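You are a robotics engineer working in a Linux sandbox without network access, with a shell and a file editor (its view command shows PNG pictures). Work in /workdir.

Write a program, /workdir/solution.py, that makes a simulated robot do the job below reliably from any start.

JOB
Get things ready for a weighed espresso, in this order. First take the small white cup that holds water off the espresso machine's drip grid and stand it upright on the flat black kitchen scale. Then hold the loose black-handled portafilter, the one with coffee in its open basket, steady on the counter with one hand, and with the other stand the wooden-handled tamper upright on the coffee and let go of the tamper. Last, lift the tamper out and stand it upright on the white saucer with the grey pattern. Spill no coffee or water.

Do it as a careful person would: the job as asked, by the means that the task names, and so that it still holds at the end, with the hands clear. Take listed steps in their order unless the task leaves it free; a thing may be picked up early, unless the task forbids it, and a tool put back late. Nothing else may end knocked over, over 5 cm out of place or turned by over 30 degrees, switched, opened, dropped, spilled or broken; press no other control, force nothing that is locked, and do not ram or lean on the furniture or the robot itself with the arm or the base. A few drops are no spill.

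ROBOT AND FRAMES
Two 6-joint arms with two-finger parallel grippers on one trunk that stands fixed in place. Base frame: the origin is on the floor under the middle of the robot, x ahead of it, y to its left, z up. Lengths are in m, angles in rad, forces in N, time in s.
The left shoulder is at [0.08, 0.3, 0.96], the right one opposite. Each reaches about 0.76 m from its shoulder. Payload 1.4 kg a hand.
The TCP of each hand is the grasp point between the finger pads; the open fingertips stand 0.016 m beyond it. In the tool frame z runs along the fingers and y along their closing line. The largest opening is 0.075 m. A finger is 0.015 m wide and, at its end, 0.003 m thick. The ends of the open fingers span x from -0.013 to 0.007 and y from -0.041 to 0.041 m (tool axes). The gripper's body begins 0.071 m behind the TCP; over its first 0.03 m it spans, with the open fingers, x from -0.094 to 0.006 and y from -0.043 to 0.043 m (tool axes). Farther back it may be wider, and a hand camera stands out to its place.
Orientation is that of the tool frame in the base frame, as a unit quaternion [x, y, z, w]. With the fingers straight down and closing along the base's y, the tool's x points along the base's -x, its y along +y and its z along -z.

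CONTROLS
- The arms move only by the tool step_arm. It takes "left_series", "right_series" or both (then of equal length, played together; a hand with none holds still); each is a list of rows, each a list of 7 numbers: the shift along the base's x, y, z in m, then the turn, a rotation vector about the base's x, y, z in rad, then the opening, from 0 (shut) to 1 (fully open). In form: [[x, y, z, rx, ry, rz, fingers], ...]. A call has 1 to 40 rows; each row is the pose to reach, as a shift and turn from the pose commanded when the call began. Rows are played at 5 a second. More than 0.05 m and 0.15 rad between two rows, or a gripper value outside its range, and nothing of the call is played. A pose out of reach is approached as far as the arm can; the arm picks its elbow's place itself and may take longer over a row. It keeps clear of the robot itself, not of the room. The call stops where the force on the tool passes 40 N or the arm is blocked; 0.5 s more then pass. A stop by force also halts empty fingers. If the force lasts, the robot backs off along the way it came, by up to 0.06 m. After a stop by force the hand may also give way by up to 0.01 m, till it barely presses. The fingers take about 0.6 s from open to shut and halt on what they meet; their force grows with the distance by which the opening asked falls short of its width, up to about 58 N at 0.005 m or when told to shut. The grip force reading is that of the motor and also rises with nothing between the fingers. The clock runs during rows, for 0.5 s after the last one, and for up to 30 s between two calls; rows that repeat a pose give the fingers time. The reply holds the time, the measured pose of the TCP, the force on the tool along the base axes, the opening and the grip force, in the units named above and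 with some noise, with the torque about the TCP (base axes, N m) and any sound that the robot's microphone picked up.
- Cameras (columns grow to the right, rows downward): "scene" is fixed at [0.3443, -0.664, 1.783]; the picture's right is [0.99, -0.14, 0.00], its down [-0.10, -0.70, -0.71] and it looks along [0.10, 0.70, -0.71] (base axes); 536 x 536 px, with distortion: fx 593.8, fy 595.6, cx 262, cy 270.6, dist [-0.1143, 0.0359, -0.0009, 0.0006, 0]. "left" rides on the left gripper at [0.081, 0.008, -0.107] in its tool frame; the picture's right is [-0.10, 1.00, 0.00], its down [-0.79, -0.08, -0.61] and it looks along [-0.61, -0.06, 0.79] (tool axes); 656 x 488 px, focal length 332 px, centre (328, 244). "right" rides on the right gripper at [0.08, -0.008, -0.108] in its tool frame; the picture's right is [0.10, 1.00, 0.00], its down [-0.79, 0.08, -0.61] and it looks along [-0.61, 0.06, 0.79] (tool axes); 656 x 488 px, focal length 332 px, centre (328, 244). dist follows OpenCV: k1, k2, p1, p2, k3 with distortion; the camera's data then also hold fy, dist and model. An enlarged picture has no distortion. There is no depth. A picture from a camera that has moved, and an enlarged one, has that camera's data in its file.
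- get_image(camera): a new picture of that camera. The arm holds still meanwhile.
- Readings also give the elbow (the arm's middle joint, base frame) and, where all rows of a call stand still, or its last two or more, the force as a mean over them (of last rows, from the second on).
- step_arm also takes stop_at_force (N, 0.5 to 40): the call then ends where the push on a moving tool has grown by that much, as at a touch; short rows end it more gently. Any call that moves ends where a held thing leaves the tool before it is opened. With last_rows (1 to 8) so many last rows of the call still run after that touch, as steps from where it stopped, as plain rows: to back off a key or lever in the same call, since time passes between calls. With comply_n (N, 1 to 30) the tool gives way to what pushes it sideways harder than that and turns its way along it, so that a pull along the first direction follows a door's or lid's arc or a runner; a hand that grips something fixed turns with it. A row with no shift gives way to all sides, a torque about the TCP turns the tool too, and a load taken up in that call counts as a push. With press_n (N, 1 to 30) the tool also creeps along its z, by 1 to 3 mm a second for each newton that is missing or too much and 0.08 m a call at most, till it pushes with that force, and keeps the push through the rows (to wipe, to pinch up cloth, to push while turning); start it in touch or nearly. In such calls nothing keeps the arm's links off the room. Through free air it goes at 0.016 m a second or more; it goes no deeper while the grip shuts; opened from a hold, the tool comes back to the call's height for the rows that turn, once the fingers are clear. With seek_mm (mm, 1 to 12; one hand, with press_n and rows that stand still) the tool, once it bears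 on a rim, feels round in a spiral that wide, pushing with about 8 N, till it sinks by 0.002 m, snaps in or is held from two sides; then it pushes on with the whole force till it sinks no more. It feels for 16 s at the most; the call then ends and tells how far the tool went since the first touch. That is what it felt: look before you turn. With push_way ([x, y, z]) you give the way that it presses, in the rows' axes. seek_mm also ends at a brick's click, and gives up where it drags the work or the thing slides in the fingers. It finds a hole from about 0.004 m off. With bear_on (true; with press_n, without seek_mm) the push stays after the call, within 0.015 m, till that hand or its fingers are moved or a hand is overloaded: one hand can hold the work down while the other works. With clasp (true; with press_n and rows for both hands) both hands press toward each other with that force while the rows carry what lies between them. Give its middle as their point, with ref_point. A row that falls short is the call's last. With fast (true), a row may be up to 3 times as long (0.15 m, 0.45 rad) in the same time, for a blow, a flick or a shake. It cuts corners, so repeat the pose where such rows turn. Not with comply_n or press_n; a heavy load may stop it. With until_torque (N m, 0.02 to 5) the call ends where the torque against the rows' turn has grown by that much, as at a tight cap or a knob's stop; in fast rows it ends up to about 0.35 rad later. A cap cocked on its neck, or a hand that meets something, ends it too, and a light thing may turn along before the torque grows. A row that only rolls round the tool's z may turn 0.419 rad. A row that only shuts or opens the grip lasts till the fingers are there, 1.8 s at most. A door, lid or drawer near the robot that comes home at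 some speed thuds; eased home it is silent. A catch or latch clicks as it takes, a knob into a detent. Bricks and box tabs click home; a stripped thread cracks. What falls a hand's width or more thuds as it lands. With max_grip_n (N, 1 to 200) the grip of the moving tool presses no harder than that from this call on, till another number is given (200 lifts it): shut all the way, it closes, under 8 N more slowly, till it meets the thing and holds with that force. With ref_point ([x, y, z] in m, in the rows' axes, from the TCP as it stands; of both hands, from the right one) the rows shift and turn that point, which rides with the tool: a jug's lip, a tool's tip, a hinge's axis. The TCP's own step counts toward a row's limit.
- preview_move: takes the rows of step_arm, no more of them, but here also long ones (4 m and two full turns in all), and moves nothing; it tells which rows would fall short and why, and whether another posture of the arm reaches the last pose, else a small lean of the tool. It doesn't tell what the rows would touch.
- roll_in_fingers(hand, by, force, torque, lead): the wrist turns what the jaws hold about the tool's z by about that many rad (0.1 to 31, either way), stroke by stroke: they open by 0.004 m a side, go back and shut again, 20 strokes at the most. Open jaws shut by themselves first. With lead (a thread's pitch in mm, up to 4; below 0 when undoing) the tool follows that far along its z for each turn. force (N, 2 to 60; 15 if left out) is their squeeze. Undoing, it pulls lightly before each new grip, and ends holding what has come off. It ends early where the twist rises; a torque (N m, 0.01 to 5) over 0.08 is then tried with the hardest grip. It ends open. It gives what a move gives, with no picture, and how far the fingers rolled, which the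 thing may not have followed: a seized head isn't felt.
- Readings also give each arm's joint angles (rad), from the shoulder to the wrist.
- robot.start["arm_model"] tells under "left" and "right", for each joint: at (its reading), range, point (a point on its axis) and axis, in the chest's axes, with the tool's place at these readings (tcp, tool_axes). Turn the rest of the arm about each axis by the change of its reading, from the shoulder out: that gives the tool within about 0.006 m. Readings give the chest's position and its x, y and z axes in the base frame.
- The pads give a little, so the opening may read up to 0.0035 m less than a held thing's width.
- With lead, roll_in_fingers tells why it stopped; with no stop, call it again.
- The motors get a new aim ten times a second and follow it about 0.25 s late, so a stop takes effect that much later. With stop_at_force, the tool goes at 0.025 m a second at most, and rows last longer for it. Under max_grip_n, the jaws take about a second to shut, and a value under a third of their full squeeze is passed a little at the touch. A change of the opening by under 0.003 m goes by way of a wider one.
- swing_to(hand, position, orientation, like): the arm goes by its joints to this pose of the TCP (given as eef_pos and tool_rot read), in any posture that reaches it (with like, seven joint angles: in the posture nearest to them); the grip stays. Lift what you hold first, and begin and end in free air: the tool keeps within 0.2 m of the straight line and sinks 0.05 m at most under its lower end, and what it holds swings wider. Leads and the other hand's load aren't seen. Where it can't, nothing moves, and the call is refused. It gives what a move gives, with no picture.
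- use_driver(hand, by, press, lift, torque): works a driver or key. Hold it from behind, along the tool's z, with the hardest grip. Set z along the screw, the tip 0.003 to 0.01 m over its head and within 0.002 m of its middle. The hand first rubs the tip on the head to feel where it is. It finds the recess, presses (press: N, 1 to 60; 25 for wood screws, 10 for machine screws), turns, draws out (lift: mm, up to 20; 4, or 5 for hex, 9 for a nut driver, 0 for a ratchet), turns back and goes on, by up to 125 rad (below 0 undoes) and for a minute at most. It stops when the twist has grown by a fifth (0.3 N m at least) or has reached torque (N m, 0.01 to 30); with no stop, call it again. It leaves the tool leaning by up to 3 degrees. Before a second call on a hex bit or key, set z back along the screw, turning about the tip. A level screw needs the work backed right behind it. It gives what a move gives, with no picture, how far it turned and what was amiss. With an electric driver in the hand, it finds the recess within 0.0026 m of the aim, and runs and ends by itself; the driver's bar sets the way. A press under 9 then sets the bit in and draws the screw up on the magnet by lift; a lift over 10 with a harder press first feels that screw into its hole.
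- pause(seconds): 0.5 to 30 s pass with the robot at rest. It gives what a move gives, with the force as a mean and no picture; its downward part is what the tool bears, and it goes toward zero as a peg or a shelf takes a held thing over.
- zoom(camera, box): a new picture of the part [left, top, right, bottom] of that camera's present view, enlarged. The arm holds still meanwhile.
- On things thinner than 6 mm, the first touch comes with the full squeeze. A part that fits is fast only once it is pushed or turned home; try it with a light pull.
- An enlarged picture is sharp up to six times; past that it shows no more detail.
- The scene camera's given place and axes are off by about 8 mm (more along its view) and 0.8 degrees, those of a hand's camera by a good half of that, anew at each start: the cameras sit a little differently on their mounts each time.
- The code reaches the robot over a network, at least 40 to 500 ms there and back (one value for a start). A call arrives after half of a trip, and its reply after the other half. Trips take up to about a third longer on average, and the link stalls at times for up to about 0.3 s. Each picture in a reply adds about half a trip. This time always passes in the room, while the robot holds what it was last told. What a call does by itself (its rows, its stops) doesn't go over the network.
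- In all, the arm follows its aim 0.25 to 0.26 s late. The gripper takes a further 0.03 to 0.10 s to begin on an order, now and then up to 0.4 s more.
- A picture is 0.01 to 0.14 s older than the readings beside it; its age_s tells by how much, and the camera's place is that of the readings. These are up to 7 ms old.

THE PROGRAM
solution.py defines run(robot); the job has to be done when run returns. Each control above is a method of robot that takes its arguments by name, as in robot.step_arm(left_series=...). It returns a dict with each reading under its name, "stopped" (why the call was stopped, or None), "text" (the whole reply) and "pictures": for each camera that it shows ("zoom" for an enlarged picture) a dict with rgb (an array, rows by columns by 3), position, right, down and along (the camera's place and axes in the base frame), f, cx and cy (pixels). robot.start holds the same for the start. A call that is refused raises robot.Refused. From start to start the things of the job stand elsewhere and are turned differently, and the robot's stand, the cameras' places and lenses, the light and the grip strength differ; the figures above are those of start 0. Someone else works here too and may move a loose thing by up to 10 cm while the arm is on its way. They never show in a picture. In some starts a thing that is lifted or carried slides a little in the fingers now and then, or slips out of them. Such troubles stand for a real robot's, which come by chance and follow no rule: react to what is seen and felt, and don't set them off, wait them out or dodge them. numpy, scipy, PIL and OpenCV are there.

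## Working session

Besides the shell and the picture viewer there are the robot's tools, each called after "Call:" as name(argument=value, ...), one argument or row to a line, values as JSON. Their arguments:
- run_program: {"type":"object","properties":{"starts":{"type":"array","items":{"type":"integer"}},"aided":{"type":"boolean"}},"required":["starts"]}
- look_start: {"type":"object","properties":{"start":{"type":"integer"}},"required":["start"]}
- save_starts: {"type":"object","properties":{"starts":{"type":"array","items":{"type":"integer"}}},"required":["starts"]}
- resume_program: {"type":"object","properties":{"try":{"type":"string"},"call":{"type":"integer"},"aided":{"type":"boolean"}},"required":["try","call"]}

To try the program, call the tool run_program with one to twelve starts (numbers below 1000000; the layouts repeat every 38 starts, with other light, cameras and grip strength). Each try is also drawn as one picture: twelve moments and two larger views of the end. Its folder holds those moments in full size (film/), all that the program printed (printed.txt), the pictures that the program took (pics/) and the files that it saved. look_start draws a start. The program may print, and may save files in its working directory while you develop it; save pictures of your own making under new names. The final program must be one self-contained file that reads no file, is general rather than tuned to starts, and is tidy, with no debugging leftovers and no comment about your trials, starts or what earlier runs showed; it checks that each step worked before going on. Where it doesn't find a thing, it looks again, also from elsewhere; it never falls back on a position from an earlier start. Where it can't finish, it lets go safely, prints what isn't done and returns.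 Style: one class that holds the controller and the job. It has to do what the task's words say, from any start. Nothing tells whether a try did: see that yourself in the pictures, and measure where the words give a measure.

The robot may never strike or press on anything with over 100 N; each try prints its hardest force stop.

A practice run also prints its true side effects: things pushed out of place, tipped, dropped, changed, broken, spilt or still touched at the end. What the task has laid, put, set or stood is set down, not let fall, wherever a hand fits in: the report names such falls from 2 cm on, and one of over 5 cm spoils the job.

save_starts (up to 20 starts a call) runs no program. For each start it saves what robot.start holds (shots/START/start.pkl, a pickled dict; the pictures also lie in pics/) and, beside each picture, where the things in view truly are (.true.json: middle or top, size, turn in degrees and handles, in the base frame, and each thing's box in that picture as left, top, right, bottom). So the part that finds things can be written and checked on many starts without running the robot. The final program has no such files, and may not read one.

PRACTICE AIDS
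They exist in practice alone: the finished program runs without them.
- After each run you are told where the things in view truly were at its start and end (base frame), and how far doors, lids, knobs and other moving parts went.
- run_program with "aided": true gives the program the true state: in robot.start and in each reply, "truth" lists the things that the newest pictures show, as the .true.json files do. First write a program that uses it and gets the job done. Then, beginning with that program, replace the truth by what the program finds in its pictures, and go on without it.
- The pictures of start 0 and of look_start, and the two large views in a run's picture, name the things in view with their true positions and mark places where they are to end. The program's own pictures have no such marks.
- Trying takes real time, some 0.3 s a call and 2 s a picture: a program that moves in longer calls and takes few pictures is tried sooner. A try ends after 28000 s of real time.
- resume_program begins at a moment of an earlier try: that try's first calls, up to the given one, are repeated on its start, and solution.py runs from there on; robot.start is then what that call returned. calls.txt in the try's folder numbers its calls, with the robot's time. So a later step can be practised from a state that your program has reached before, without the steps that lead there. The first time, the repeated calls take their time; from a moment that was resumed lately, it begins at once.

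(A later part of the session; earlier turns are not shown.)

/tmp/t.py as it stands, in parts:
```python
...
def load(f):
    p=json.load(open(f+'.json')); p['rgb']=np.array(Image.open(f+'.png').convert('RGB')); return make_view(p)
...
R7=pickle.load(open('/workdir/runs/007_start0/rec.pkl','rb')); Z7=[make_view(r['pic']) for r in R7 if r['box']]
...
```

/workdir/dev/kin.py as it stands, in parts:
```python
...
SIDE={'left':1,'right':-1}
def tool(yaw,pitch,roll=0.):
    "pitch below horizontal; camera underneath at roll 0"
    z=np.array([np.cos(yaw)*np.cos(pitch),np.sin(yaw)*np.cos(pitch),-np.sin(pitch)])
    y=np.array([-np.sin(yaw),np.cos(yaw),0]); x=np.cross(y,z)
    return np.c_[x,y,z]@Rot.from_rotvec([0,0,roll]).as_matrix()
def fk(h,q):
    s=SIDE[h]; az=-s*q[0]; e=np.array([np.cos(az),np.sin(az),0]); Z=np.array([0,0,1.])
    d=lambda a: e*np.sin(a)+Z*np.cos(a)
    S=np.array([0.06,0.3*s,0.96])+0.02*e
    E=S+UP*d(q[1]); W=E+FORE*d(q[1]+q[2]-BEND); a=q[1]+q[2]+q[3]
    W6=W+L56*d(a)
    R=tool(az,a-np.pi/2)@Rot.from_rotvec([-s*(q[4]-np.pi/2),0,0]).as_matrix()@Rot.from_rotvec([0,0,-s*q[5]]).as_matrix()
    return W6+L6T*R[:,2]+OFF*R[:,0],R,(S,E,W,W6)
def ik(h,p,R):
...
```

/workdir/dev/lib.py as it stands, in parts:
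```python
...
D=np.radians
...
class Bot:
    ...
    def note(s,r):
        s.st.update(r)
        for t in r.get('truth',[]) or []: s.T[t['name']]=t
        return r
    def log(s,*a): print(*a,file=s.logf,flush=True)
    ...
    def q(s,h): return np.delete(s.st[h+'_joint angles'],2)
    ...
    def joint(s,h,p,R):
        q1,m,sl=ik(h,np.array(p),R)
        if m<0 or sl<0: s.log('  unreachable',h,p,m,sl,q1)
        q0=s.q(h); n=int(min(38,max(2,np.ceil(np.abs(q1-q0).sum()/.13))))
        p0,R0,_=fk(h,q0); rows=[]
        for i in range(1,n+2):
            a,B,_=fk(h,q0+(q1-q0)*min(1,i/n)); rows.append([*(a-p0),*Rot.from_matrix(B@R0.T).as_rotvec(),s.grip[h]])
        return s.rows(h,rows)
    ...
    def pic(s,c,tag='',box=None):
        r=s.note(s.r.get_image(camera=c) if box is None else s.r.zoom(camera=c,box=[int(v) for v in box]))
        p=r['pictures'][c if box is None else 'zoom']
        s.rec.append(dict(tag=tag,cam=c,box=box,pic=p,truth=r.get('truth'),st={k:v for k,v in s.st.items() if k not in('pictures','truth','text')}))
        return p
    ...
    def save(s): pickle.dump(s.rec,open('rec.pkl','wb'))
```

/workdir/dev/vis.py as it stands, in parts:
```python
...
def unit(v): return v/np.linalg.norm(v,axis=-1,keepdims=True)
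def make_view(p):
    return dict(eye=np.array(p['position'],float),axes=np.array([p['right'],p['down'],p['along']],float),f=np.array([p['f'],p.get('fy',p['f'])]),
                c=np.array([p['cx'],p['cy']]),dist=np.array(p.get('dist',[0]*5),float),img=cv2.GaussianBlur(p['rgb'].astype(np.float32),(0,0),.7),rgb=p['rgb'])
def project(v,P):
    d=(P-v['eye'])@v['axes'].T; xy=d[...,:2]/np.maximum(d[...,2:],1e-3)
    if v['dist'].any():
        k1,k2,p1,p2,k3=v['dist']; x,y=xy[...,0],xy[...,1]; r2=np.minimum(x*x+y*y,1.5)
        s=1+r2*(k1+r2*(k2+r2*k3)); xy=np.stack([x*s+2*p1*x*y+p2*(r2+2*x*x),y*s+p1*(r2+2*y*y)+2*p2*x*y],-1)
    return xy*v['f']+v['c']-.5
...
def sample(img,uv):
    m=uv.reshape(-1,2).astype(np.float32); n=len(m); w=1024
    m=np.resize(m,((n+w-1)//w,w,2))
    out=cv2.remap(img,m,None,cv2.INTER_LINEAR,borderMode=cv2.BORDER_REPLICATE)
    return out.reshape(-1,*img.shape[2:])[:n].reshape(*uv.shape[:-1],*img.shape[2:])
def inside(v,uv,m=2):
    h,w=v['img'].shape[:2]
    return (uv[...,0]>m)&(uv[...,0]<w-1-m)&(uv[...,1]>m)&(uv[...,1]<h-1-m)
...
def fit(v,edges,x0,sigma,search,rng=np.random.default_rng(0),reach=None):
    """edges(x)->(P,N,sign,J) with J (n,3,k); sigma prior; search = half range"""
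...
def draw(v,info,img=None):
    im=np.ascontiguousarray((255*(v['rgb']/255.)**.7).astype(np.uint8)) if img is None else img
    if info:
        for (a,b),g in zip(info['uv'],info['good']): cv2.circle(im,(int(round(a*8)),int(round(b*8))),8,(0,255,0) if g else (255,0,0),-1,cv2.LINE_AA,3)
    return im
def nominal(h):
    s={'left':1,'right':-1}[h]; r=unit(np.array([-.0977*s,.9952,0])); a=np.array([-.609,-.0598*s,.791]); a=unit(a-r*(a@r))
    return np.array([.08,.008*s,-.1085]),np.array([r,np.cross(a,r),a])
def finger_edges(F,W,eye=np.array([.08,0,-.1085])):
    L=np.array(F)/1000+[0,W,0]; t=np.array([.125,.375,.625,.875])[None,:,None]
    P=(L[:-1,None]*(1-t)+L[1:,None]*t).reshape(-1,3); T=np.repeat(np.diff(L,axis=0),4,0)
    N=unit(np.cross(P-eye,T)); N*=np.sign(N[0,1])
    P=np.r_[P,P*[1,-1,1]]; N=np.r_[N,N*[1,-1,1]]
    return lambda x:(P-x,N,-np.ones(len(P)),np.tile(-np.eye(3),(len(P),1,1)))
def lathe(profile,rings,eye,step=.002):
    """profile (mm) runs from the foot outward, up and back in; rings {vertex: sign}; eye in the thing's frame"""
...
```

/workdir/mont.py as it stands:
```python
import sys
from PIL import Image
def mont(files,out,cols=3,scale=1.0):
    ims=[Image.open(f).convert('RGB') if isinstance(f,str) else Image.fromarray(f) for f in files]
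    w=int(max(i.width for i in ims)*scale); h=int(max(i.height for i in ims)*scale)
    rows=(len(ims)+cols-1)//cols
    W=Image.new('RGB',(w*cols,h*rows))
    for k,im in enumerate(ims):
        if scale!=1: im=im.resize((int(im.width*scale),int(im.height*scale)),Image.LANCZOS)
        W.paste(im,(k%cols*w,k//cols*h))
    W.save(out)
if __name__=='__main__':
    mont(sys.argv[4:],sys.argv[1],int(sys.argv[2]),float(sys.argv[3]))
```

View /tmp/a.png

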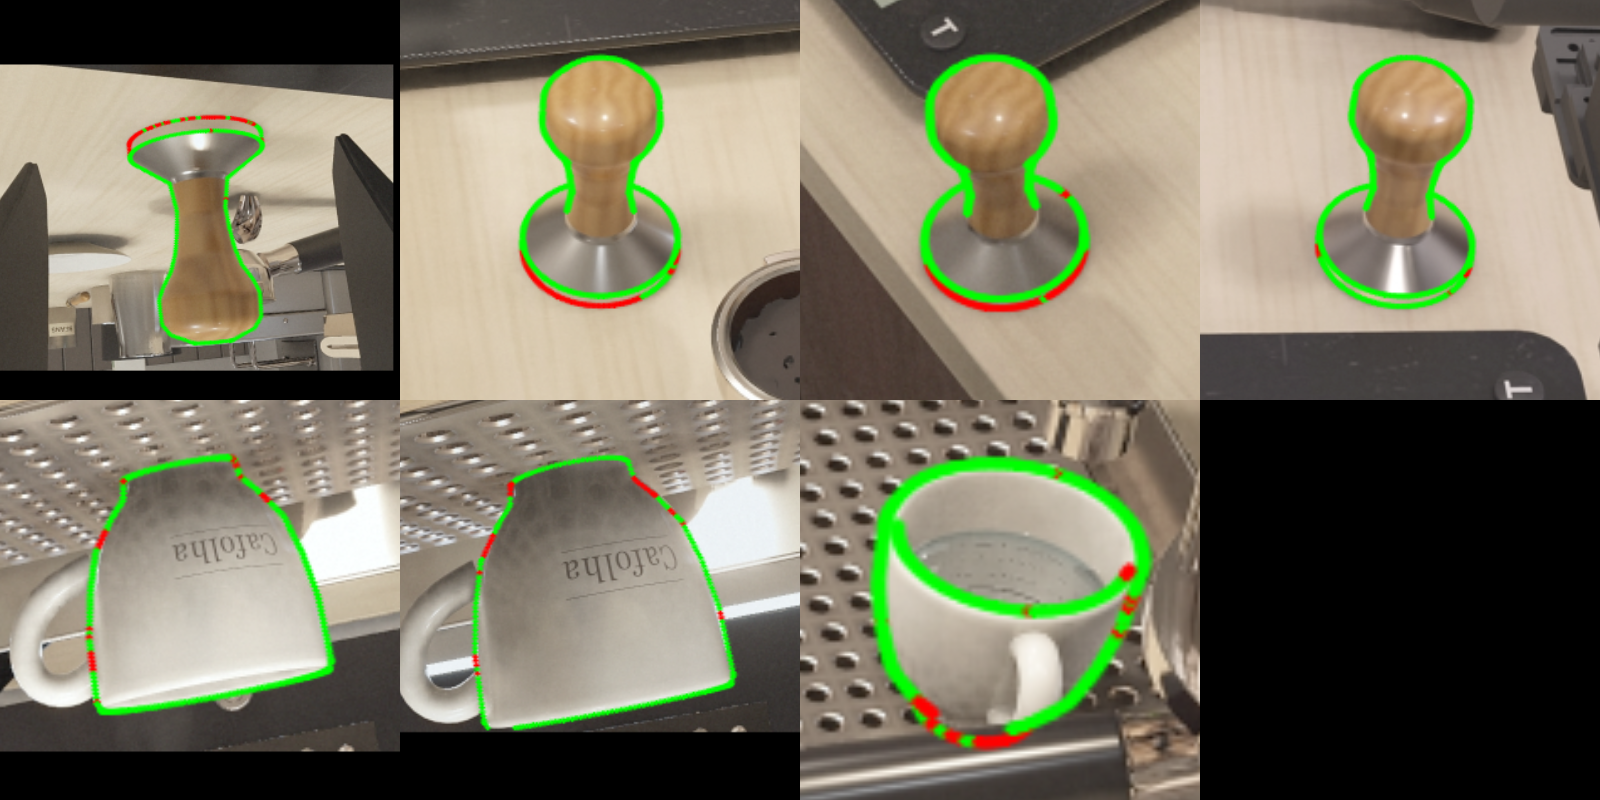

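```bash
cd /workdir; cat > /tmp/t3.py <<'E'
exec(open('/tmp/t.py').read().split('jobs=')[0])
FING=[(0,3,7,9),(-6,4,-8,13),(-4,8,-30,13),(-24,8,-30,14),(-7,12,-55,16),(-35,12,-55,16),(-60,12,-62,16),(-82,12,-65,13)]
BODY=[(x,y,-82,18) for x in(-12,-44,-78) for y in(-28,0,28)]+[(-44,0,z,32) for z in(-110,-135,-160,-185)]+[(88,0,-119,20)]+[(x,0,-124,8) for x in(0,18,36,54)]
def spheres(h,q,w):
    p,R,(S,E,W,W6)=fk(h,q); L=[(x,s*(y+w*500),z,r) for x,y,z,r in FING for s in(1,-1)]+BODY; L=np.array(L)/1000
    out=[(p+R@l[:3],l[3]) for l in L]; n=unit(np.cross([0,0,1],S-[.06,.3*SIDE[h],.96])); l=unit(W6-W); up=np.cross(l,n)
    a=q[1]+q[2]; e=np.cross(n,[0,0,1]); f=e*np.sin(a)+np.array([0,0,np.cos(a)]); E2=W-.245*f
    out+=[(W6+up*.05,.038),(W6+up*.07,.038),(W,.045),((W+W6)/2,.042),(E,.045)]+[(E2+(W-E2)*t,.038) for t in np.arange(0,1,.2)]+[(S+(E-S)*t,.036) for t in np.arange(0,1,.2)]
    return out
out=[]
for r in R7[:3]:
    v=make_view(r['pic']); v['eye']=v['eye']-[.0126,.0113,.0033]; im=draw(v,None)
    for c,rad in spheres('left',np.delete(r['st']['left_joint angles'],2),.075):
        uv=project(v,c); cv2.circle(im,(int(uv[0]),int(uv[1])),int(rad*v['f'][0]/((c-v['eye'])@v['axes'][2])),(0,255,0),1)
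    out.append(im)
for i in (5,8,7):
    s=pickle.load(open(f'/workdir/shots/{i}/start.pkl','rb')); v=make_view(s['pictures']['scene']); im=draw(v,None)
    T={t['name']:t for t in json.load(open(f'/workdir/shots/{i}/pics/000_left.true.json'))['things']}; o=np.array(T['kitchen scale pan']['top'])-[.478,.28,.923]
    def line(P,c=(255,0,0)): cv2.polylines(im,[np.rint(project(v,np.array(P)+o)*8).astype(np.int32)],False,c,1,cv2.LINE_AA,3)
    line([(.315,y,.905) for y in np.arange(-.9,1.1,.1)])
    line([(.697,y,1.005) for y in np.linspace(-.155,.615,9)]+[(.84,.615,1.005),(.84,-.155,1.005),(.697,-.155,1.005)])
    t=np.linspace(0,2*np.pi,30)
    for y in(.392,.07):
        for z,r in((1.29,.058),(1.235,.058),(1.15,.045)): line(np.c_[.783+r*np.cos(t),y+r*np.sin(t),z+0*t],(0,255,0))
    line([(.783,.07,1.135),(.61,.101,1.112)],(0,255,255)); line([(.783,.07,1.31),(.685,.122,1.32)],(0,255,255)); line([(.783,.392,1.31),(.685,.444,1.32)],(0,255,255))
    line([(.747,-.12,1.187),(.73,-.125,1.03)],(0,255,255)); line([(.747,-.12,1.187),(.88,-.065,1.27)],(0,255,255))
    line([(.88,-.155,1.33),(.88,.615,1.33)],(255,0,255))
    line([(.68,-.47,1.0),(.68,-.8,1.0),(.85,-.8,1.0),(.85,-.47,1.0),(.68,-.47,1.0)],(255,255,0))
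    out.append(im)
mont(out,'/tmp/a.png',3)
E
python3 /tmp/t3.py
```

```text
(no output)
```

View /tmp/a.png

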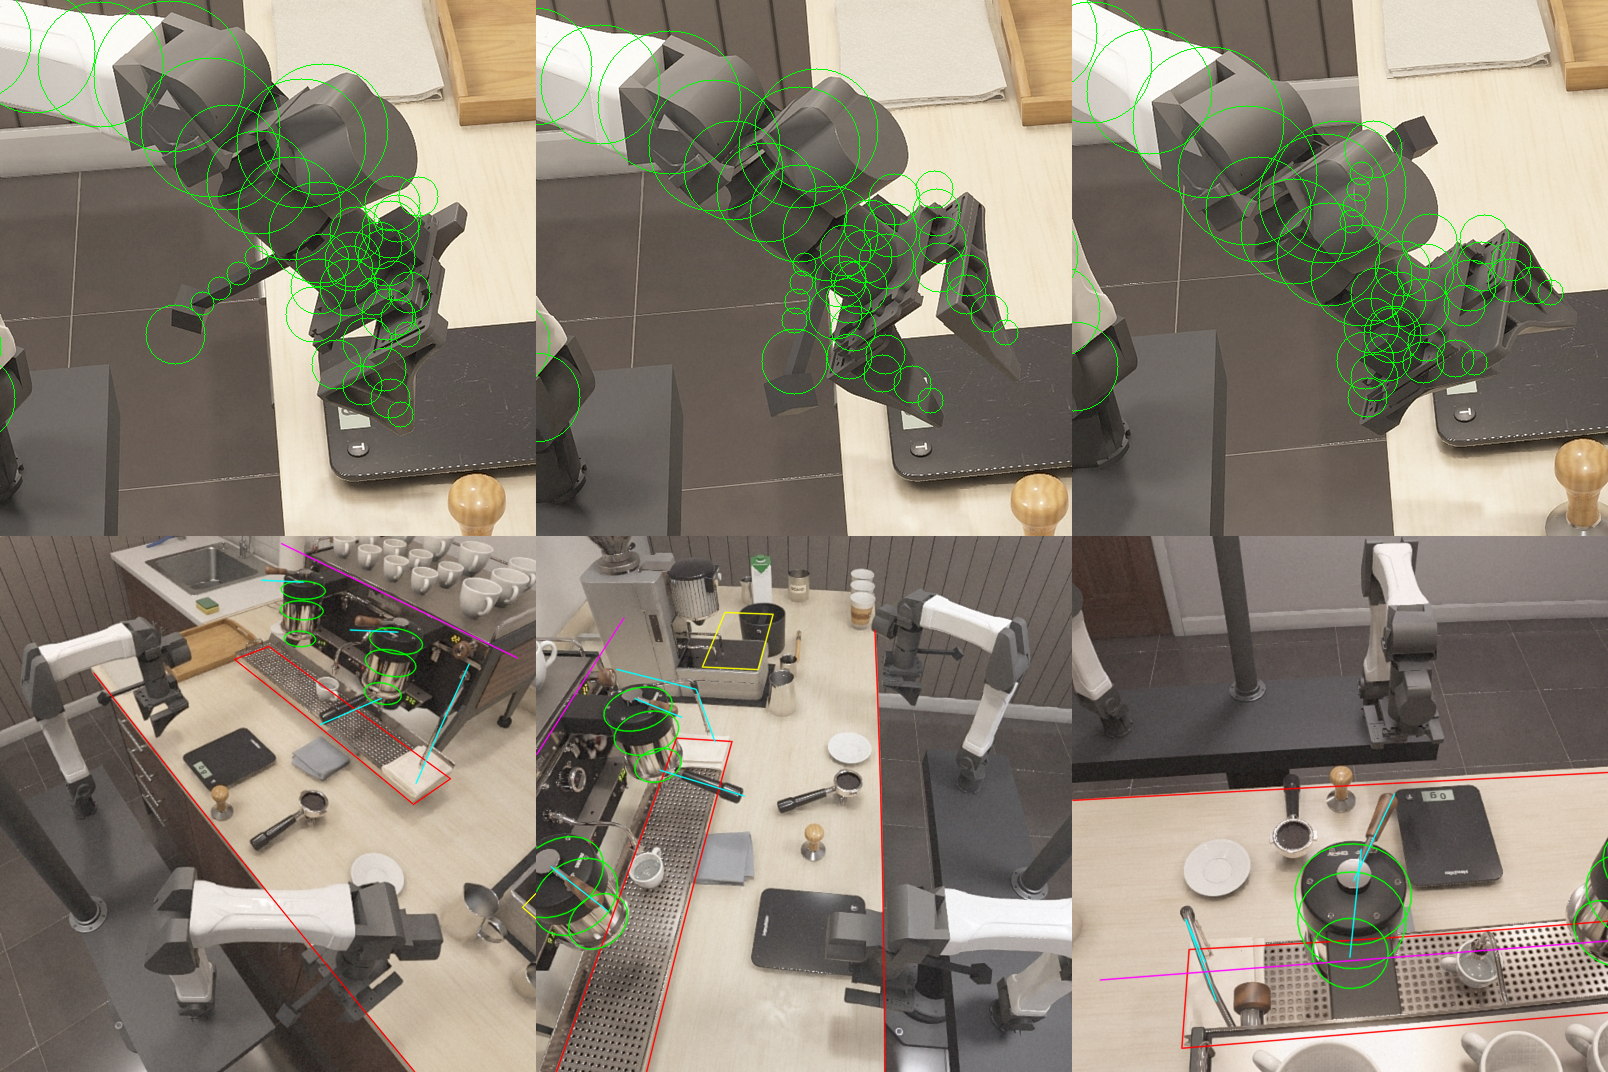

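```bash
cd /workdir; cat > solution.py <<'E'
import sys; sys.path.insert(0,'/workdir/dev')
from lib import *
def run(robot):
    b=Bot(robot)
    bas=np.array(b.T['left portafilter']['top']); rng=np.random.default_rng(1)
    b.rec.append(dict(tag='start',truth=robot.start['truth']))
    for h in SIDE:
        s=SIDE[h]; n=0
        b.joint(h,(.30,.3*s,1.12),tool(0,D(60)))
        while n<18:
            p=np.array([rng.uniform(.25,.5),s*rng.uniform(-.02,.35),rng.uniform(1.06,1.15)])
            az=np.arctan2(bas[1]+.05*s-p[1],bas[0]+.1-p[0]); R=tool(az+rng.normal(0,.3),D(rng.uniform(40,75)),D(rng.uniform(-30,30)))
            q,m,sl=ik(h,p,R)
            if m<.15 or sl<.02: continue
            n+=1; b.joint(h,p,R); b.pic(h,'cal')
        b.joint(h,(.25,.45*s,1.12),tool(D(20*s),D(60)))
    b.save()
E
```

```text
(no output)
```

Call:
run_program(
  starts=[10,35],
  aided=true,
)

```text
start 10: the program ran to its end; ended at 196 s after 76 calls; force stops 0; side effects: none; picture: runs/008_start10/film.png
truly, at the start (base frame, m): espresso cup middle [0.772, 0.237, 1.032], turned -98.0 degrees; kitchen scale pan top [0.478, 0.28, 0.923], turned -90.0 degrees; portafilter middle [0.444, -0.001, 0.938], turned -98.0 degrees; tamper middle [0.406, 0.141, 0.948], turned -79.0 degrees; left portafilter top [0.514, -0.011, 0.955], turned -98.0 degrees; saucer middle [0.531, -0.151, 0.913], turned -163.0 degrees; kitchen scale tare button middle [0.374, 0.225, 0.924], slid to -0.0 (shut 0.0, open 0.002); kitchen scale middle [0.46, 0.28, 0.914], turned -90.0 degrees; steel milk jug middle [0.598, -0.43, 0.96], turned -95.0 degrees; dosing cup middle [0.6, -0.58, 0.935], turned -90.0 degrees; dry rag middle [0.668, 0.131, 0.917], its own corners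 [[0.611, 0.19, 0.908], [0.607, 0.18, 0.914], [0.591, 0.169, 0.915], [0.612, 0.189, 0.924]], 29% lying open
truly, at the end (base frame, m): espresso cup middle [0.772, 0.237, 1.032], turned -98.0 degrees; kitchen scale pan top [0.478, 0.28, 0.923], turned -90.0 degrees; portafilter middle [0.444, -0.001, 0.938], turned -98.0 degrees; tamper middle [0.406, 0.141, 0.948], turned -79.0 degrees; left portafilter top [0.514, -0.011, 0.955], turned -98.0 degrees; saucer middle [0.531, -0.151, 0.913], turned -163.0 degrees; kitchen scale tare button middle [0.374, 0.225, 0.924], slid to -0.0 (shut 0.0, open 0.002); kitchen scale middle [0.46, 0.28, 0.914], turned -90.0 degrees; steel milk jug middle [0.598, -0.43, 0.96], turned -95.0 degrees; dosing cup middle [0.6, -0.58, 0.935], turned -90.0 degrees
truly, parts that move: kitchen scale tare button slides from 0 (shut) to 2 (open) mm: -0 at the start, -0 to -0 on the way, -0 at the end; steam wand turns from 0 (shut) to 30 (open) degrees: -0 at the start, -0 to -0 on the way, -0 at the end; right brew lever turns from -28 (shut) to 28 (open) degrees: -28 at the start, -28 to -28 on the way, -28 at the end; hot water spout turns from -24 (shut) to 24 (open) degrees: 0 at the start, 0 to 0 on the way, 0 at the end; left brew lever turns from -28 (shut) to 28 (open) degrees: -28 at the start, -28 to -28 on the way, -28 at the end; steam wand joint turns from -15 (shut) to 65 (open) degrees: -0 at the start, -0 to -0 on the way, -0 at the end; steam knob turns from 0 (shut) to 120 (open) degrees: 0 at the start, 0 to 0 on the way, 0 at the end

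start 35: the program ran to its end; ended at 185 s after 76 calls; force stops 0; side effects: none; picture: runs/008_start35/film.png
truly, at the start (base frame, m): espresso cup middle [0.772, 0.237, 1.032], turned -98.0 degrees; kitchen scale pan top [0.478, 0.28, 0.923], turned -90.0 degrees; portafilter middle [0.416, -0.014, 0.938], turned -95.0 degrees; tamper middle [0.4, 0.142, 0.948], turned -112.0 degrees; left portafilter top [0.487, -0.02, 0.955], turned -95.0 degrees; saucer middle [0.422, -0.263, 0.913], turned 48.0 degrees; kitchen scale tare button middle [0.374, 0.225, 0.924], slid to -0.0 (shut 0.0, open 0.002); kitchen scale middle [0.46, 0.28, 0.914], turned -90.0 degrees; steel milk jug middle [0.598, -0.43, 0.96], turned -95.0 degrees; dosing cup middle [0.6, -0.58, 0.935], turned -90.0 degrees; dry rag middle [0.668, 0.131, 0.917], its own corners [[0.611, 0.19, 0.908], [0.607, 0.18, 0.914], [0.591, 0.169, 0.915], [0.612, 0.189, 0.924]], 29% lying open
truly, at the end (base frame, m): espresso cup middle [0.772, 0.237, 1.032], turned -98.0 degrees; kitchen scale pan top [0.478, 0.28, 0.923], turned -90.0 degrees; portafilter middle [0.416, -0.014, 0.938], turned -95.0 degrees; tamper middle [0.4, 0.142, 0.948], turned -112.0 degrees; left portafilter top [0.487, -0.02, 0.955], turned -95.0 degrees; saucer middle [0.422, -0.263, 0.913], turned 48.0 degrees; kitchen scale tare button middle [0.374, 0.225, 0.924], slid to -0.0 (shut 0.0, open 0.002); kitchen scale middle [0.46, 0.28, 0.914], turned -90.0 degrees; steel milk jug middle [0.598, -0.43, 0.96], turned -95.0 degrees; dosing cup middle [0.6, -0.58, 0.935], turned -90.0 degrees
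truly, parts that move: kitchen scale tare button slides from 0 (shut) to 2 (open) mm: -0 at the start, -0 to -0 on the way, -0 at the end; right brew lever turns from -28 (shut) to 28 (open) degrees: -28 at the start, -28 to -28 on the way, -28 at the end; steam wand turns from 0 (shut) to 30 (open) degrees: -0 at the start, -0 to -0 on the way, -0 at the end; hot water spout turns from -24 (shut) to 24 (open) degrees: 0 at the start, 0 to 0 on the way, 0 at the end; steam wand joint turns from -15 (shut) to 65 (open) degrees: -0 at the start, -0 to -0 on the way, -0 at the end; steam knob turns from 0 (shut) to 120 (open) degrees: 0 at the start, 0 to 0 on the way, 0 at the end
```

```bash
cd /workdir; cat >> dev/vis.py <<'E'
TAMPER=[(0,0),(28.5,0),(28.5,5.5),(12.5,17),(12,20),(10.3,30),(11.2,40),(12.5,48.3),(14.9,55.5),(18.9,62),(20.8,67),(20.9,72),(20.3,77),(17.1,81.6),(12.7,83.8),(8,85.4),(0,86)]
CUP=[(0,0),(14,0),(14.9,4),(18.8,8),(24.2,15),(27.4,24),(30,35),(31.3,51),(30.5,52.9),(28.3,52.3),(27,30),(15,8),(0,6)]
SAUCER=[(0,0),(25,0),(59,14),(59.5,15.5),(58,16),(25,6),(0,5)]
BASKET=[(0,-20),(33,-20),(35,-1),(34,0),(29.5,0),(29.5,-17),(0,-17)]
FINGER=[(6.5,23.2,-52.7),(6.5,21.7,-48),(6.5,15.7,-33.6),(6.5,11.5,-23.6),(6.5,7.7,-14.9),(6.5,5.6,-5.2),(6.5,4,5),(6.5,2,14.8),(3,0,14.7),(-4.4,0,13.3),(-8.9,0,8.7),(-16,0,.9),(-25.3,0,-13.1),(-33.5,0,-26.1)]
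def features(v):
    c=np.log(v['img']+8); lum=c.mean(2); warm=c[...,0]-c[...,2]
    return dict(dark=-lum,wood=warm*2,white=lum*.7-warm*2)
def hand_mask(v,w):
    "v in the tool frame"
    m=np.zeros(v['img'].shape[:2],np.uint8); F=np.array(FINGER+[(-50,0,-60),(6.5,26,-72)])/1000+[0,w/2,0]
    for P in (F,F*[1,-1,1],np.array([(.007,.07,-.062),(.007,-.07,-.062),(-.03,-.07,-.1),(-.03,.07,-.1)])):
        cv2.fillPoly(m,[np.rint(project(v,P)).astype(np.int32)],1)
    return cv2.dilate(m,np.ones((9,9)))
E
cat > /tmp/cal.py <<'E'
import sys; sys.path.insert(0,'/workdir/dev'); sys.path.insert(0,'/workdir')
import pickle,cv2,json,time
from mont import mont
from lib import *
from vis import *
def polyline(P,eye,out,step=.008):
    P=np.array(P,float); A=[];N=[]
    for a,b in zip(P[:-1],P[1:]):
        k=max(1,int(np.linalg.norm(b-a)/step)); Q=a+(b-a)*((np.arange(k)+.5)/k)[:,None]; n=unit(np.cross(b-a,Q-eye)); o=np.cross(b-a,[0,0,1])*out
        A.append(Q); N.append(n*np.sign(n@o)[:,None])
    return np.concatenate(A),np.concatenate(N)
def world(T,eye):
    o=np.array(T['kitchen scale pan']['top'])-[.478,.28,.923]; parts=[]
    for pr,rings,p,feat,keep in [(TAMPER,{2:0},np.array(T['tamper']['centre'])-[0,0,.043],'wood',lambda P:P[:,2]>.004),(SAUCER,{},np.array(T['saucer']['centre'])-[0,0,.008],'white',lambda P:P[:,2]>.013),
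        (BASKET,{4:1},np.array(T['left portafilter']['top'])+[0,0,.018],'light',lambda P:np.hypot(P[:,0],P[:,1])<.031),(CUP,{},o+[.7735,.2474,1.005],'white',lambda P:P[:,2]>.012)]:
        P,N,S=lathe(pr,rings,eye-p,.004); k=keep(P); parts.append((P[k]+p,N[k],S[k],feat))
    c=o+[.46,.28,.923]
    for a,b in [((.11,-.065),(.11,.065)),((.09,.085),(-.09,.085)),((-.09,-.085),(.09,-.085)),((-.11,.065),(-.11,-.065))]:
        a,b=c+[*a,0],c+[*b,0]
        if np.cross(b-a,[0,0,1])@(eye-a)<0: P,N=polyline([a,b],eye,1); parts.append((P,N,-np.ones(len(P)),'dark'))
    P,N=polyline([o+[.6965,.6,1.007],o+[.6965,-.04,1.007]],eye,1,.02); 
    return parts
if __name__=='__main__':
  res=[];ims=[]
  for s in (10,35):
    R=pickle.load(open(f'/workdir/runs/008_start{s}/rec.pkl','rb')); T={}
    for t in R[0]['truth']: T.setdefault(t['name'],t)
    S0=pickle.load(open(f'/workdir/shots/{s}/start.pkl','rb')); off={}
    for h in SIDE:
        v=make_view(S0['pictures'][h]); v['eye'],v['axes']=nominal(h); off[h]=fit(v,finger_edges(FINGER,.0375),np.zeros(3),[.006]*3,[.012]*3)[0]
    for r in R[1:]:
        h=r['cam']; v=make_view(r['pic']); e,ax=nominal(h); mask=hand_mask(dict(v,eye=e+off[h],axes=ax),.075)
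        Rt=v['axes'].T@ax; pt=v['eye']-Rt@e; v['eye']=pt+Rt@(e+off[h]); F=features(v); F['light']=-F['dark']*-1
        parts=world(T,v['eye']); rng=np.random.default_rng(0); best=np.zeros(6); piv=pt-.12*Rt[:,2]
        for rad,tr,K in((.11,.015,12000),(.03,.012,6000),(.015,.008,6000)):
            X=best+np.c_[rng.uniform(-tr,tr,(K,3)),rng.uniform(-rad,rad,(K,3))]; M=Rot.from_rotvec(X[:,3:]).as_matrix(); sc=0
            for P,N,S,feat in parts:
                P,N=P[::2],N[::2]; val=0; ok=True
                if feat=='light': sg=-1
                else: sg=1
                for sgn in(-1,1):
                    uv=project(v,np.einsum('kij,nj->kni',M,P+sgn*N*tr*.4-piv)+piv+X[:,None,:3]); val=val-sgn*sg*sample(F[feat],uv); ok=ok&inside(v,uv)&(sample(mask,uv)==0)
                sc=sc+(ok*np.clip(val,-.5,.5)).sum(1)
            best=X[sc.argmax()]
        def E(x):
            M=Rot.from_rotvec(x[3:]).as_matrix(); parts=world(T,M.T@(v['eye']-piv-x[:3])+piv); P,N,S=[np.concatenate([p[i] for p in parts]) for i in range(3)]
            Q=(P-piv)@M.T; P=Q+piv+x[:3]; k=sample(mask,project(v,P))==0
            J=np.concatenate([np.tile(np.eye(3),(len(P),1,1)),np.stack([np.cross(a,Q) for a in np.eye(3)],-1)],-1)
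            return P[k],(N@M.T)[k],S[k],J[k]
        x,q,inf=fit(v,E,best,[.03]*3+[.1]*3,[.004]*3+[.01]*3)
        if inf is None: continue
        M=Rot.from_rotvec(x[3:]).as_matrix(); true_p=M.T@(pt-piv-x[:3])+piv; sd=np.sqrt(np.diag(inf['cov']))
        res.append(dict(s=s,h=h,q=np.delete(r['st'][h+'_joint angles'],2),p=pt,R=Rt,tp=true_p,tR=M.T@Rt,cov=inf['cov'],x=x,piv=piv,good=q,n=inf['good'].sum()))
        print(s,h[0],'dp',np.round((true_p-pt)*1e3,1),'dR tool',np.round(np.degrees(Rt.T@-x[3:]),1),'q%.2f n%d'%(q,inf['good'].sum()),'sd %.1f %.1f'%(sd[:3].max()*1e3,np.degrees(sd[3:].max())))
        ims.append(draw(v,inf))
  pickle.dump(res,open('/tmp/cal.pkl','wb')); mont(ims[::6],'/tmp/a.png',4,.6)
E
python3 /tmp/cal.py
```

```text
10 l dp [-6.5 -2.9 12.5] dR tool [ 0.2 -4.9  0.7] q0.81 n227 sd 1.1 0.2
10 l dp [ -9.2 -12.7   3.7] dR tool [ 2.  -4.2 -2.5] q0.89 n294 sd 1.5 0.2
10 l dp [-5.1 -3.2 11.5] dR tool [-1.9 -4.5  0.4] q0.77 n257 sd 1.6 0.2
10 l dp [-8.6 -1.9 10. ] dR tool [-2.2 -4.3  1.5] q0.82 n146 sd 2.9 0.6
10 l dp [ 3.4 -9.6 -6.5] dR tool [ 5.7 -3.  -1.8] q0.62 n117 sd 1.7 0.2
10 l dp [-7.5 -9.2 12.6] dR tool [ 0.8 -3.5 -1.1] q0.85 n118 sd 2.4 0.6
10 l dp [-12.7 -13.    4.6] dR tool [ 3.6 -1.9 -3.3] q0.82 n238 sd 1.0 0.1
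10 l dp [-6.1 -4.2  9.9] dR tool [ 1.1 -4.3  0.4] q0.73 n184 sd 0.7 0.1
10 l dp [-4.2 -1.4  8.7] dR tool [-0.5 -5.   0.6] q0.83 n232 sd 1.0 0.2
10 l dp [-9.1 -0.1 14.8] dR tool [-1.7 -3.3 -0.7] q0.74 n104 sd 3.2 0.6
10 l dp [-15.1 -10.1   8.7] dR tool [-0.3 -4.5 -1.9] q0.88 n144 sd 3.6 0.6
10 l dp [-5.  -3.4  9.2] dR tool [-3.5 -3.4  0.4] q0.82 n201 sd 1.6 0.3
10 l dp [-0.8  0.3 12.5] dR tool [ 3.3 -3.6 -1.3] q0.57 n109 sd 2.9 0.3
10 l dp [-6.1 -4.3 11.5] dR tool [ 0.9 -5.  -0.7] q0.79 n244 sd 0.7 0.1
10 l dp [-14.8 -11.1   5.9] dR tool [ 2.9 -2.4 -3. ] q0.87 n123 sd 6.4 1.1
10 l dp [-10.6 -12.   11.5] dR tool [ 4.  -1.2 -2.8] q0.79 n265 sd 0.8 0.1
10 l dp [-10.2  -9.6   9.1] dR tool [ 3.3 -3.  -2.1] q0.83 n235 sd 1.1 0.2
10 l dp [-7.4 -2.9 12. ] dR tool [ 1.5 -4.4  1.2] q0.86 n189 sd 1.1 0.2
10 r dp [ 1.2 -1.7  1. ] dR tool [ 1.9  0.2 -2.8] q0.84 n245 sd 1.5 0.2
10 r dp [ -2.5 -19.    6.5] dR tool [-1.6 -0.3 -5.5] q0.70 n146 sd 2.2 0.3
10 r dp [-3.8  1.1 -0.8] dR tool [ 1.8  0.6 -2.8] q0.73 n161 sd 1.3 0.2
10 r dp [ 0.8 -2.1  0.6] dR tool [ 1.7  0.6 -2.4] q0.85 n198 sd 1.5 0.2
10 r dp [ 0.  -0.9 -5.7] dR tool [ 0.7  1.  -2.5] q0.88 n206 sd 2.2 0.3
10 r dp [ 1.6 -5.1 -3. ] dR tool [ 1.6 -0.8 -2.9] q0.90 n211 sd 2.4 0.4
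10 r dp [-0.5 -3.9 -2.4] dR tool [ 1.8 -1.4 -2.9] q0.93 n209 sd 1.6 0.3
10 r dp [-2.1 -0.8 -4.5] dR tool [ 1.8 -0.6 -2.7] q0.75 n164 sd 1.3 0.2
10 r dp [-4.  -2.9 -4.1] dR tool [ 1.9 -1.3 -2.7] q0.84 n155 sd 1.6 0.2
10 r dp [-3.7  0.7 -2.6] dR tool [ 2.1 -0.5 -2.6] q0.81 n143 sd 1.5 0.2
10 r dp [-1.  -3.4 -5.4] dR tool [ 1.3 -0.8 -2.9] q0.99 n170 sd 2.5 0.4
10 r dp [-1.4 -0.9 -5.3] dR tool [ 0.7  1.1 -1.6] q0.83 n202 sd 2.3 0.2
10 r dp [-0.5 -2.8 -2.7] dR tool [ 1.8  0.3 -2.6] q0.75 n218 sd 1.3 0.2
10 r dp [ 1.1 -1.9 -3. ] dR tool [ 1.5  0.5 -2.9] q0.82 n262 sd 1.2 0.2
10 r dp [-1.7 -0.3 -3.4] dR tool [ 1.7 -2.3 -3.2] q0.78 n191 sd 1.3 0.2
10 r dp [-4.  -0.9 -2. ] dR tool [ 1.7  0.8 -2.7] q0.75 n195 sd 1.6 0.2
10 r dp [-1.  -7.3  0.4] dR tool [ 1.4 -0.8 -3.3] q0.90 n157 sd 2.0 0.3
10 r dp [ 3.4 -3.7 -2.9] dR tool [ 0.9  1.2 -1.8] q0.79 n159 sd 2.1 0.3
35 l dp [-1.9  0.5  2. ] dR tool [-2.2 -0.6  2.1] q0.86 n248 sd 1.0 0.2
35 l dp [ 0.1 -4.6  1.5] dR tool [-2.3 -1.9  1.3] q0.87 n214 sd 1.8 0.2
35 l dp [-1.2  1.3  1.9] dR tool [-2.2  0.6  2. ] q0.88 n252 sd 1.6 0.2
35 l dp [-5.4  0.2  4.1] dR tool [ 0.6 -3.2  0.5] q0.78 n98 sd 4.4 0.8
35 l dp [-4.  -4.8  7.1] dR tool [-2.9 -0.2  2.1] q0.96 n105 sd 2.7 0.7
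35 l dp [-2.  -6.8  2.2] dR tool [-1.4 -2.4  1.2] q0.86 n230 sd 0.9 0.1
35 l dp [-6.7  3.9  8.5] dR tool [-3.2  0.3  1.5] q0.75 n164 sd 0.9 0.2
35 l dp [ 0.3 -1.5  4.6] dR tool [-2.5  1.7  2.2] q0.91 n120 sd 2.2 0.6
35 l dp [-2.6 -4.7  2.9] dR tool [-3.4 -0.4  1.8] q0.97 n161 sd 2.5 0.4
35 l dp [-2.6  5.9  0.2] dR tool [ 0.6 -3.   1.6] q0.71 n95 sd 2.7 0.5
35 l dp [-2.4 -0.7  3.1] dR tool [-2.4 -1.4  1.8] q0.89 n198 sd 0.8 0.2
35 l dp [-3.7 -7.8  4.7] dR tool [-2.3 -1.5  1.2] q0.90 n126 sd 6.7 1.0
35 l dp [-2.7 -4.5  5.8] dR tool [-0.4 -2.4  1.4] q0.83 n201 sd 0.9 0.1
35 l dp [-0.1 -3.8  2.5] dR tool [-1.5 -2.2  1.4] q0.86 n259 sd 0.9 0.1
35 l dp [-0.7 -1.6 -0.8] dR tool [-1.9 -1.2  2.5] q0.92 n196 sd 1.1 0.2
35 l dp [-2.  -4.9  4.2] dR tool [-0.6 -2.6  1.2] q0.91 n211 sd 0.8 0.2
35 l dp [-9.2 -4.6  7.9] dR tool [-3.2 -0.6  1.2] q0.95 n134 sd 5.2 0.6
35 l dp [-3.8 -7.6  3.5] dR tool [-1.3 -2.   1.2] q0.85 n126 sd 1.2 0.2
35 r dp [-5.8  1.   3.9] dR tool [ 1.7 -3.1 -2.3] q0.66 n131 sd 1.2 0.2
35 r dp [-2.9  3.3  6. ] dR tool [-0.7 -2.2 -2.5] q0.83 n166 sd 1.6 0.3
35 r dp [ 1.8 -1.4  3.6] dR tool [ 1.8 -2.2 -3.4] q0.88 n240 sd 0.9 0.2
35 r dp [-5.6  4.1  4.7] dR tool [-0.2 -2.9 -1.3] q0.91 n217 sd 1.5 0.3
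35 r dp [-6.1  6.   1.7] dR tool [-0.8 -2.9 -1.4] q0.91 n191 sd 1.6 0.3
35 r dp [-4.3  7.2  4.6] dR tool [-0.9 -2.2 -2.1] q0.70 n113 sd 1.5 0.2
35 r dp [-11.6   6.3   9.7] dR tool [ 0.6 -2.9 -2. ] q0.73 n112 sd 1.8 0.3
35 r dp [-0.8  7.1 -0.5] dR tool [-1.2 -2.6 -2.1] q0.78 n111 sd 2.4 0.2
35 r dp [-2.8  2.5  2.9] dR tool [-0.1 -3.4 -2.4] q0.92 n205 sd 1.2 0.3
35 r dp [-3.9 -5.7  7. ] dR tool [ 1.4 -2.2 -3.9] q0.81 n171 sd 2.4 0.2
35 r dp [-4.8  3.6  6.7] dR tool [ 1.3 -3.1 -2.5] q0.76 n176 sd 1.7 0.2
35 r dp [-1.7  3.7  5.2] dR tool [ 0.3 -2.7 -2.6] q0.81 n219 sd 1.2 0.1
35 r dp [-7.4  7.9  2.3] dR tool [-1.3 -0.8 -0.8] q0.77 n140 sd 1.3 0.1
35 r dp [-5.8  4.4  7.6] dR tool [ 1.8 -2.9 -3. ] q0.83 n202 sd 1.6 0.2
35 r dp [-1.2  4.9  1.9] dR tool [ 0.1 -3.2 -2.4] q0.90 n120 sd 1.9 0.3
35 r dp [1.2 2.1 7.3] dR tool [ 0.1 -2.4 -3.3] q0.79 n103 sd 5.8 0.9
35 r dp [-1.1  4.2  8.1] dR tool [ 1.9 -2.  -2.4] q0.89 n156 sd 1.5 0.2
35 r dp [-3.9  7.6  4.2] dR tool [ 0.4 -2.8 -2.1] q0.83 n202 sd 1.4 0.2
```

View /tmp/a.png

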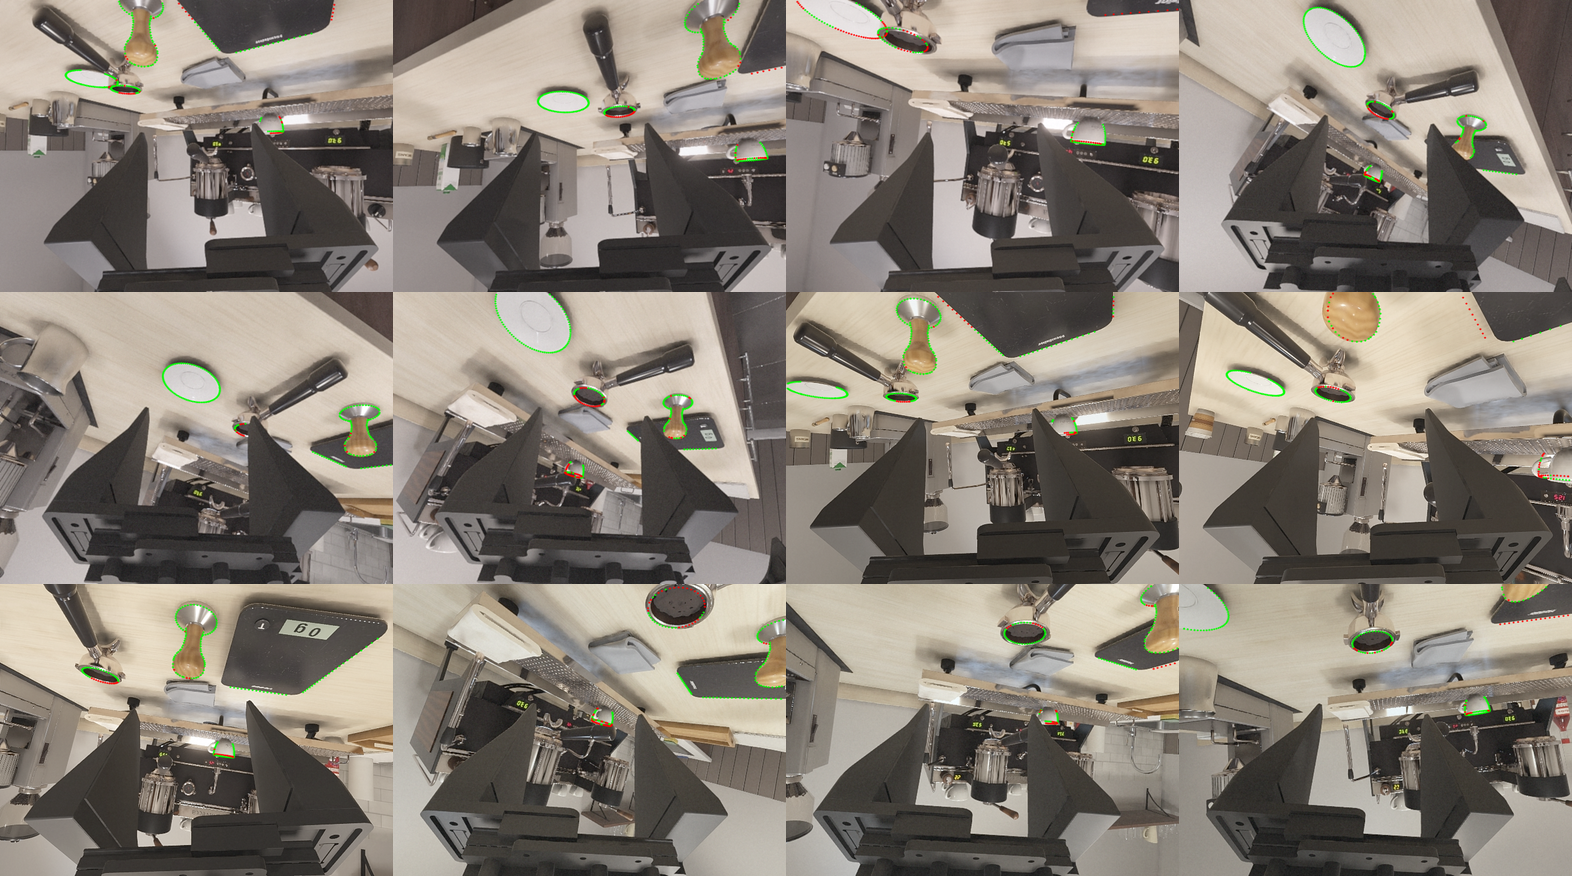

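```bash
cd /workdir; cat > /tmp/t4.py <<'E'
import sys; sys.path.insert(0,'/workdir/dev')
import pickle
from lib import *
from scipy.optimize import least_squares
res=pickle.load(open('/tmp/cal.pkl','rb'))
for s in (10,35):
  for h in SIDE:
    rr=[r for r in res if r['s']==s and r['h']==h]
    prev=[None]+[r['q'] for r in rr[:-1]]
    rows=[]
    for r,pq in zip(rr,prev):
        if r['good']<.74 or r['n']<150 or pq is None: continue
        p0,R0,_=fk(h,r['q']); tp=p0+r['tp']-r['p']; tR=r['tR']@r['R'].T@R0
        rows.append((np.degrees(ik(h,tp,tR)[0]-r['q']),np.degrees(r['q']),np.sign(r['q']-pq)))
    A=np.array([x[0] for x in rows]); print(s,h,len(A),'mean',A.mean(0).round(1),'sd',A.std(0).round(1), 'pitch sum sd %.1f'%A[:,1:4].sum(1).std())
    if s==10 and h=='left' or s==35 and h=='right':
        for a,q,sg in rows: print('   ',a.round(1),q.round(0),sg)
E
python3 /tmp/t4.py
```

```text
10 left 9 mean [ 0.6 -3.8  2.5 -2.8 -1.6  2.2] sd [1.6 0.9 1.3 1.1 0.8 1.5] pitch sum sd 0.7
    [ 2.4 -3.1  2.1 -2.9 -0.9  4.1] [ 39. -17.  92.  78.  99.  -3.] [ 1.  1. -1.  1.  1.  1.]
    [-1.4 -3.7  1.2 -2.  -2.8  0.5] [ -5. -29.  99.  73.  67. -46.] [-1. -1.  1. -1. -1. -1.]
    [ 2.2 -2.3  2.  -2.6 -0.9  3.8] [ 56.  -5.  91.  62. 113.  27.] [ 1. -1.  1.  1.  1.  1.]
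    [-1.  -4.9  4.5 -4.4 -2.2  0.7] [ -4.   4.  78.  77.  65. -27.] [-1. -1. -1.  1.  1. -1.]
    [-0.5 -4.7  4.7 -4.8 -2.1  1.4] [  4.   2.  77.  76.  64. -70.] [-1.  1. -1.  1. -1. -1.]
    [-0.3 -4.7  2.6 -2.7 -1.8  1.2] [  4. -19. 106.  56.  82.  -9.] [-1. -1.  1.  1. -1. -1.]
    [ 2.8 -2.9  0.5 -0.7 -0.4  4. ] [ 34. -25. 109.  60. 106.  41.] [-1. -1.  1. -1. -1.  1.]
    [ 2.  -3.4  2.1 -2.6 -0.5  3.2] [ 40. -22. 109.  53.  96.  21.] [ 1.  1.  1. -1. -1. -1.]
    [-0.7 -4.5  2.8 -3.  -2.3  0.7] [ -2. -19. 110.  48.  60.  -4.] [-1.  1.  1. -1. -1. -1.]
10 right 14 mean [ 1.  -0.6  1.4 -0.7  2.3 -1.9] sd [0.5 1.1 1.6 1.1 0.8 0.5] pitch sum sd 0.6
35 left 10 mean [ 2.6 -1.2  0.8 -1.1  3.7  0.6] sd [0.8 0.8 0.7 0.9 0.7 0.5] pitch sum sd 0.6
35 right 11 mean [ 1.3 -2.6  2.2 -2.4  0.9 -1.3] sd [1.4 0.6 0.9 1.  1.  1.1] pitch sum sd 0.5
    [ 1.1 -2.2  1.6 -1.9  0.6 -1.3] [15.  5. 73. 72. 85. 18.] [-1. -1.  1.  1.  1.  1.]
    [-0.1 -2.5  2.3 -2.8 -0.2 -2.3] [ -6.  -2.  87.  74.  67. -41.] [-1. -1.  1.  1. -1. -1.]
    [ 3.8 -2.4  1.1 -0.7  2.7  0.4] [ 35. -40. 121.  55. 109.   5.] [ 1. -1.  1. -1.  1.  1.]
    [ 2.4 -2.7  2.8 -2.5  1.1 -0.2] [ 37.  -6.  83.  77. 109.  16.] [ 1.  1. -1.  1. -1.  1.]
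    [ 1.1 -3.4  2.9 -2.9  0.3 -1.5] [ 14. -16.  98.  67.  92.  -1.] [-1. -1.  1. -1.  1. -1.]
    [-1.9 -1.9  0.4 -0.5 -1.1 -4. ] [-30. -21.  96.  72.  54. -31.] [-1. -1. -1.  1. -1. -1.]
    [ 1.8 -3.3  3.2 -3.2  1.4 -1. ] [ 30.   2.  72.  74.  89. -15.] [ 1.  1. -1.  1.  1.  1.]
    [ 1.3 -2.3  1.8 -2.3  0.6 -1.4] [ 22. -10.  96.  59.  86.  -8.] [-1. -1.  1. -1. -1.  1.]
    [ 1.9 -3.6  3.7 -3.7  1.6 -1.3] [ 27.  -1.  75.  64.  84. -28.] [-1. -1.  1. -1. -1. -1.]
    [ 1.3 -2.3  1.9 -2.3  1.2 -1.1] [ 26.  16.  68.  72.  88. -29.] [ 1.  1. -1.  1.  1. -1.]
    [ 2.3 -1.7  2.2 -3.1  1.8 -0.7] [42. -9. 89. 54. 92. -6.] [ 1. -1.  1. -1.  1.  1.]
```

```bash
cd /workdir; cat > solution.py <<'E'
import sys; sys.path.insert(0,'/workdir/dev')
from lib import *
def run(robot):
    b=Bot(robot)
    for h,p,R in [('left',(.42,.25,1.12),tool(0,D(45))),('right',(.5,-.2,1.15),tool(D(10),D(25)))]:
        b.joint(h,p,R)
        for amp in (.1,.02):
          for sg in (1,-1,1,-1,-1,1,1,-1):
            q0=b.q(h); p0,R0,_=fk(h,q0); dq=sg*amp*np.array([1,1,-1,1,1,1]); rows=[]
            n=5 if amp>.05 else 1
            for i in list(range(1,n+1)):
                a,B,_=fk(h,q0+dq*i/n); rows.append([*(a-p0),*Rot.from_matrix(B@R0.T).as_rotvec(),1])
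            b.rows(h,rows); e=(dq-(b.q(h)-q0))*1000; q1=b.q(h)
            b.note(robot.pause(seconds=1)); b.log(h,amp,sg,e.round(0),((b.q(h)-q1)*1000).round(0))
E
```

```text
(no output)
```

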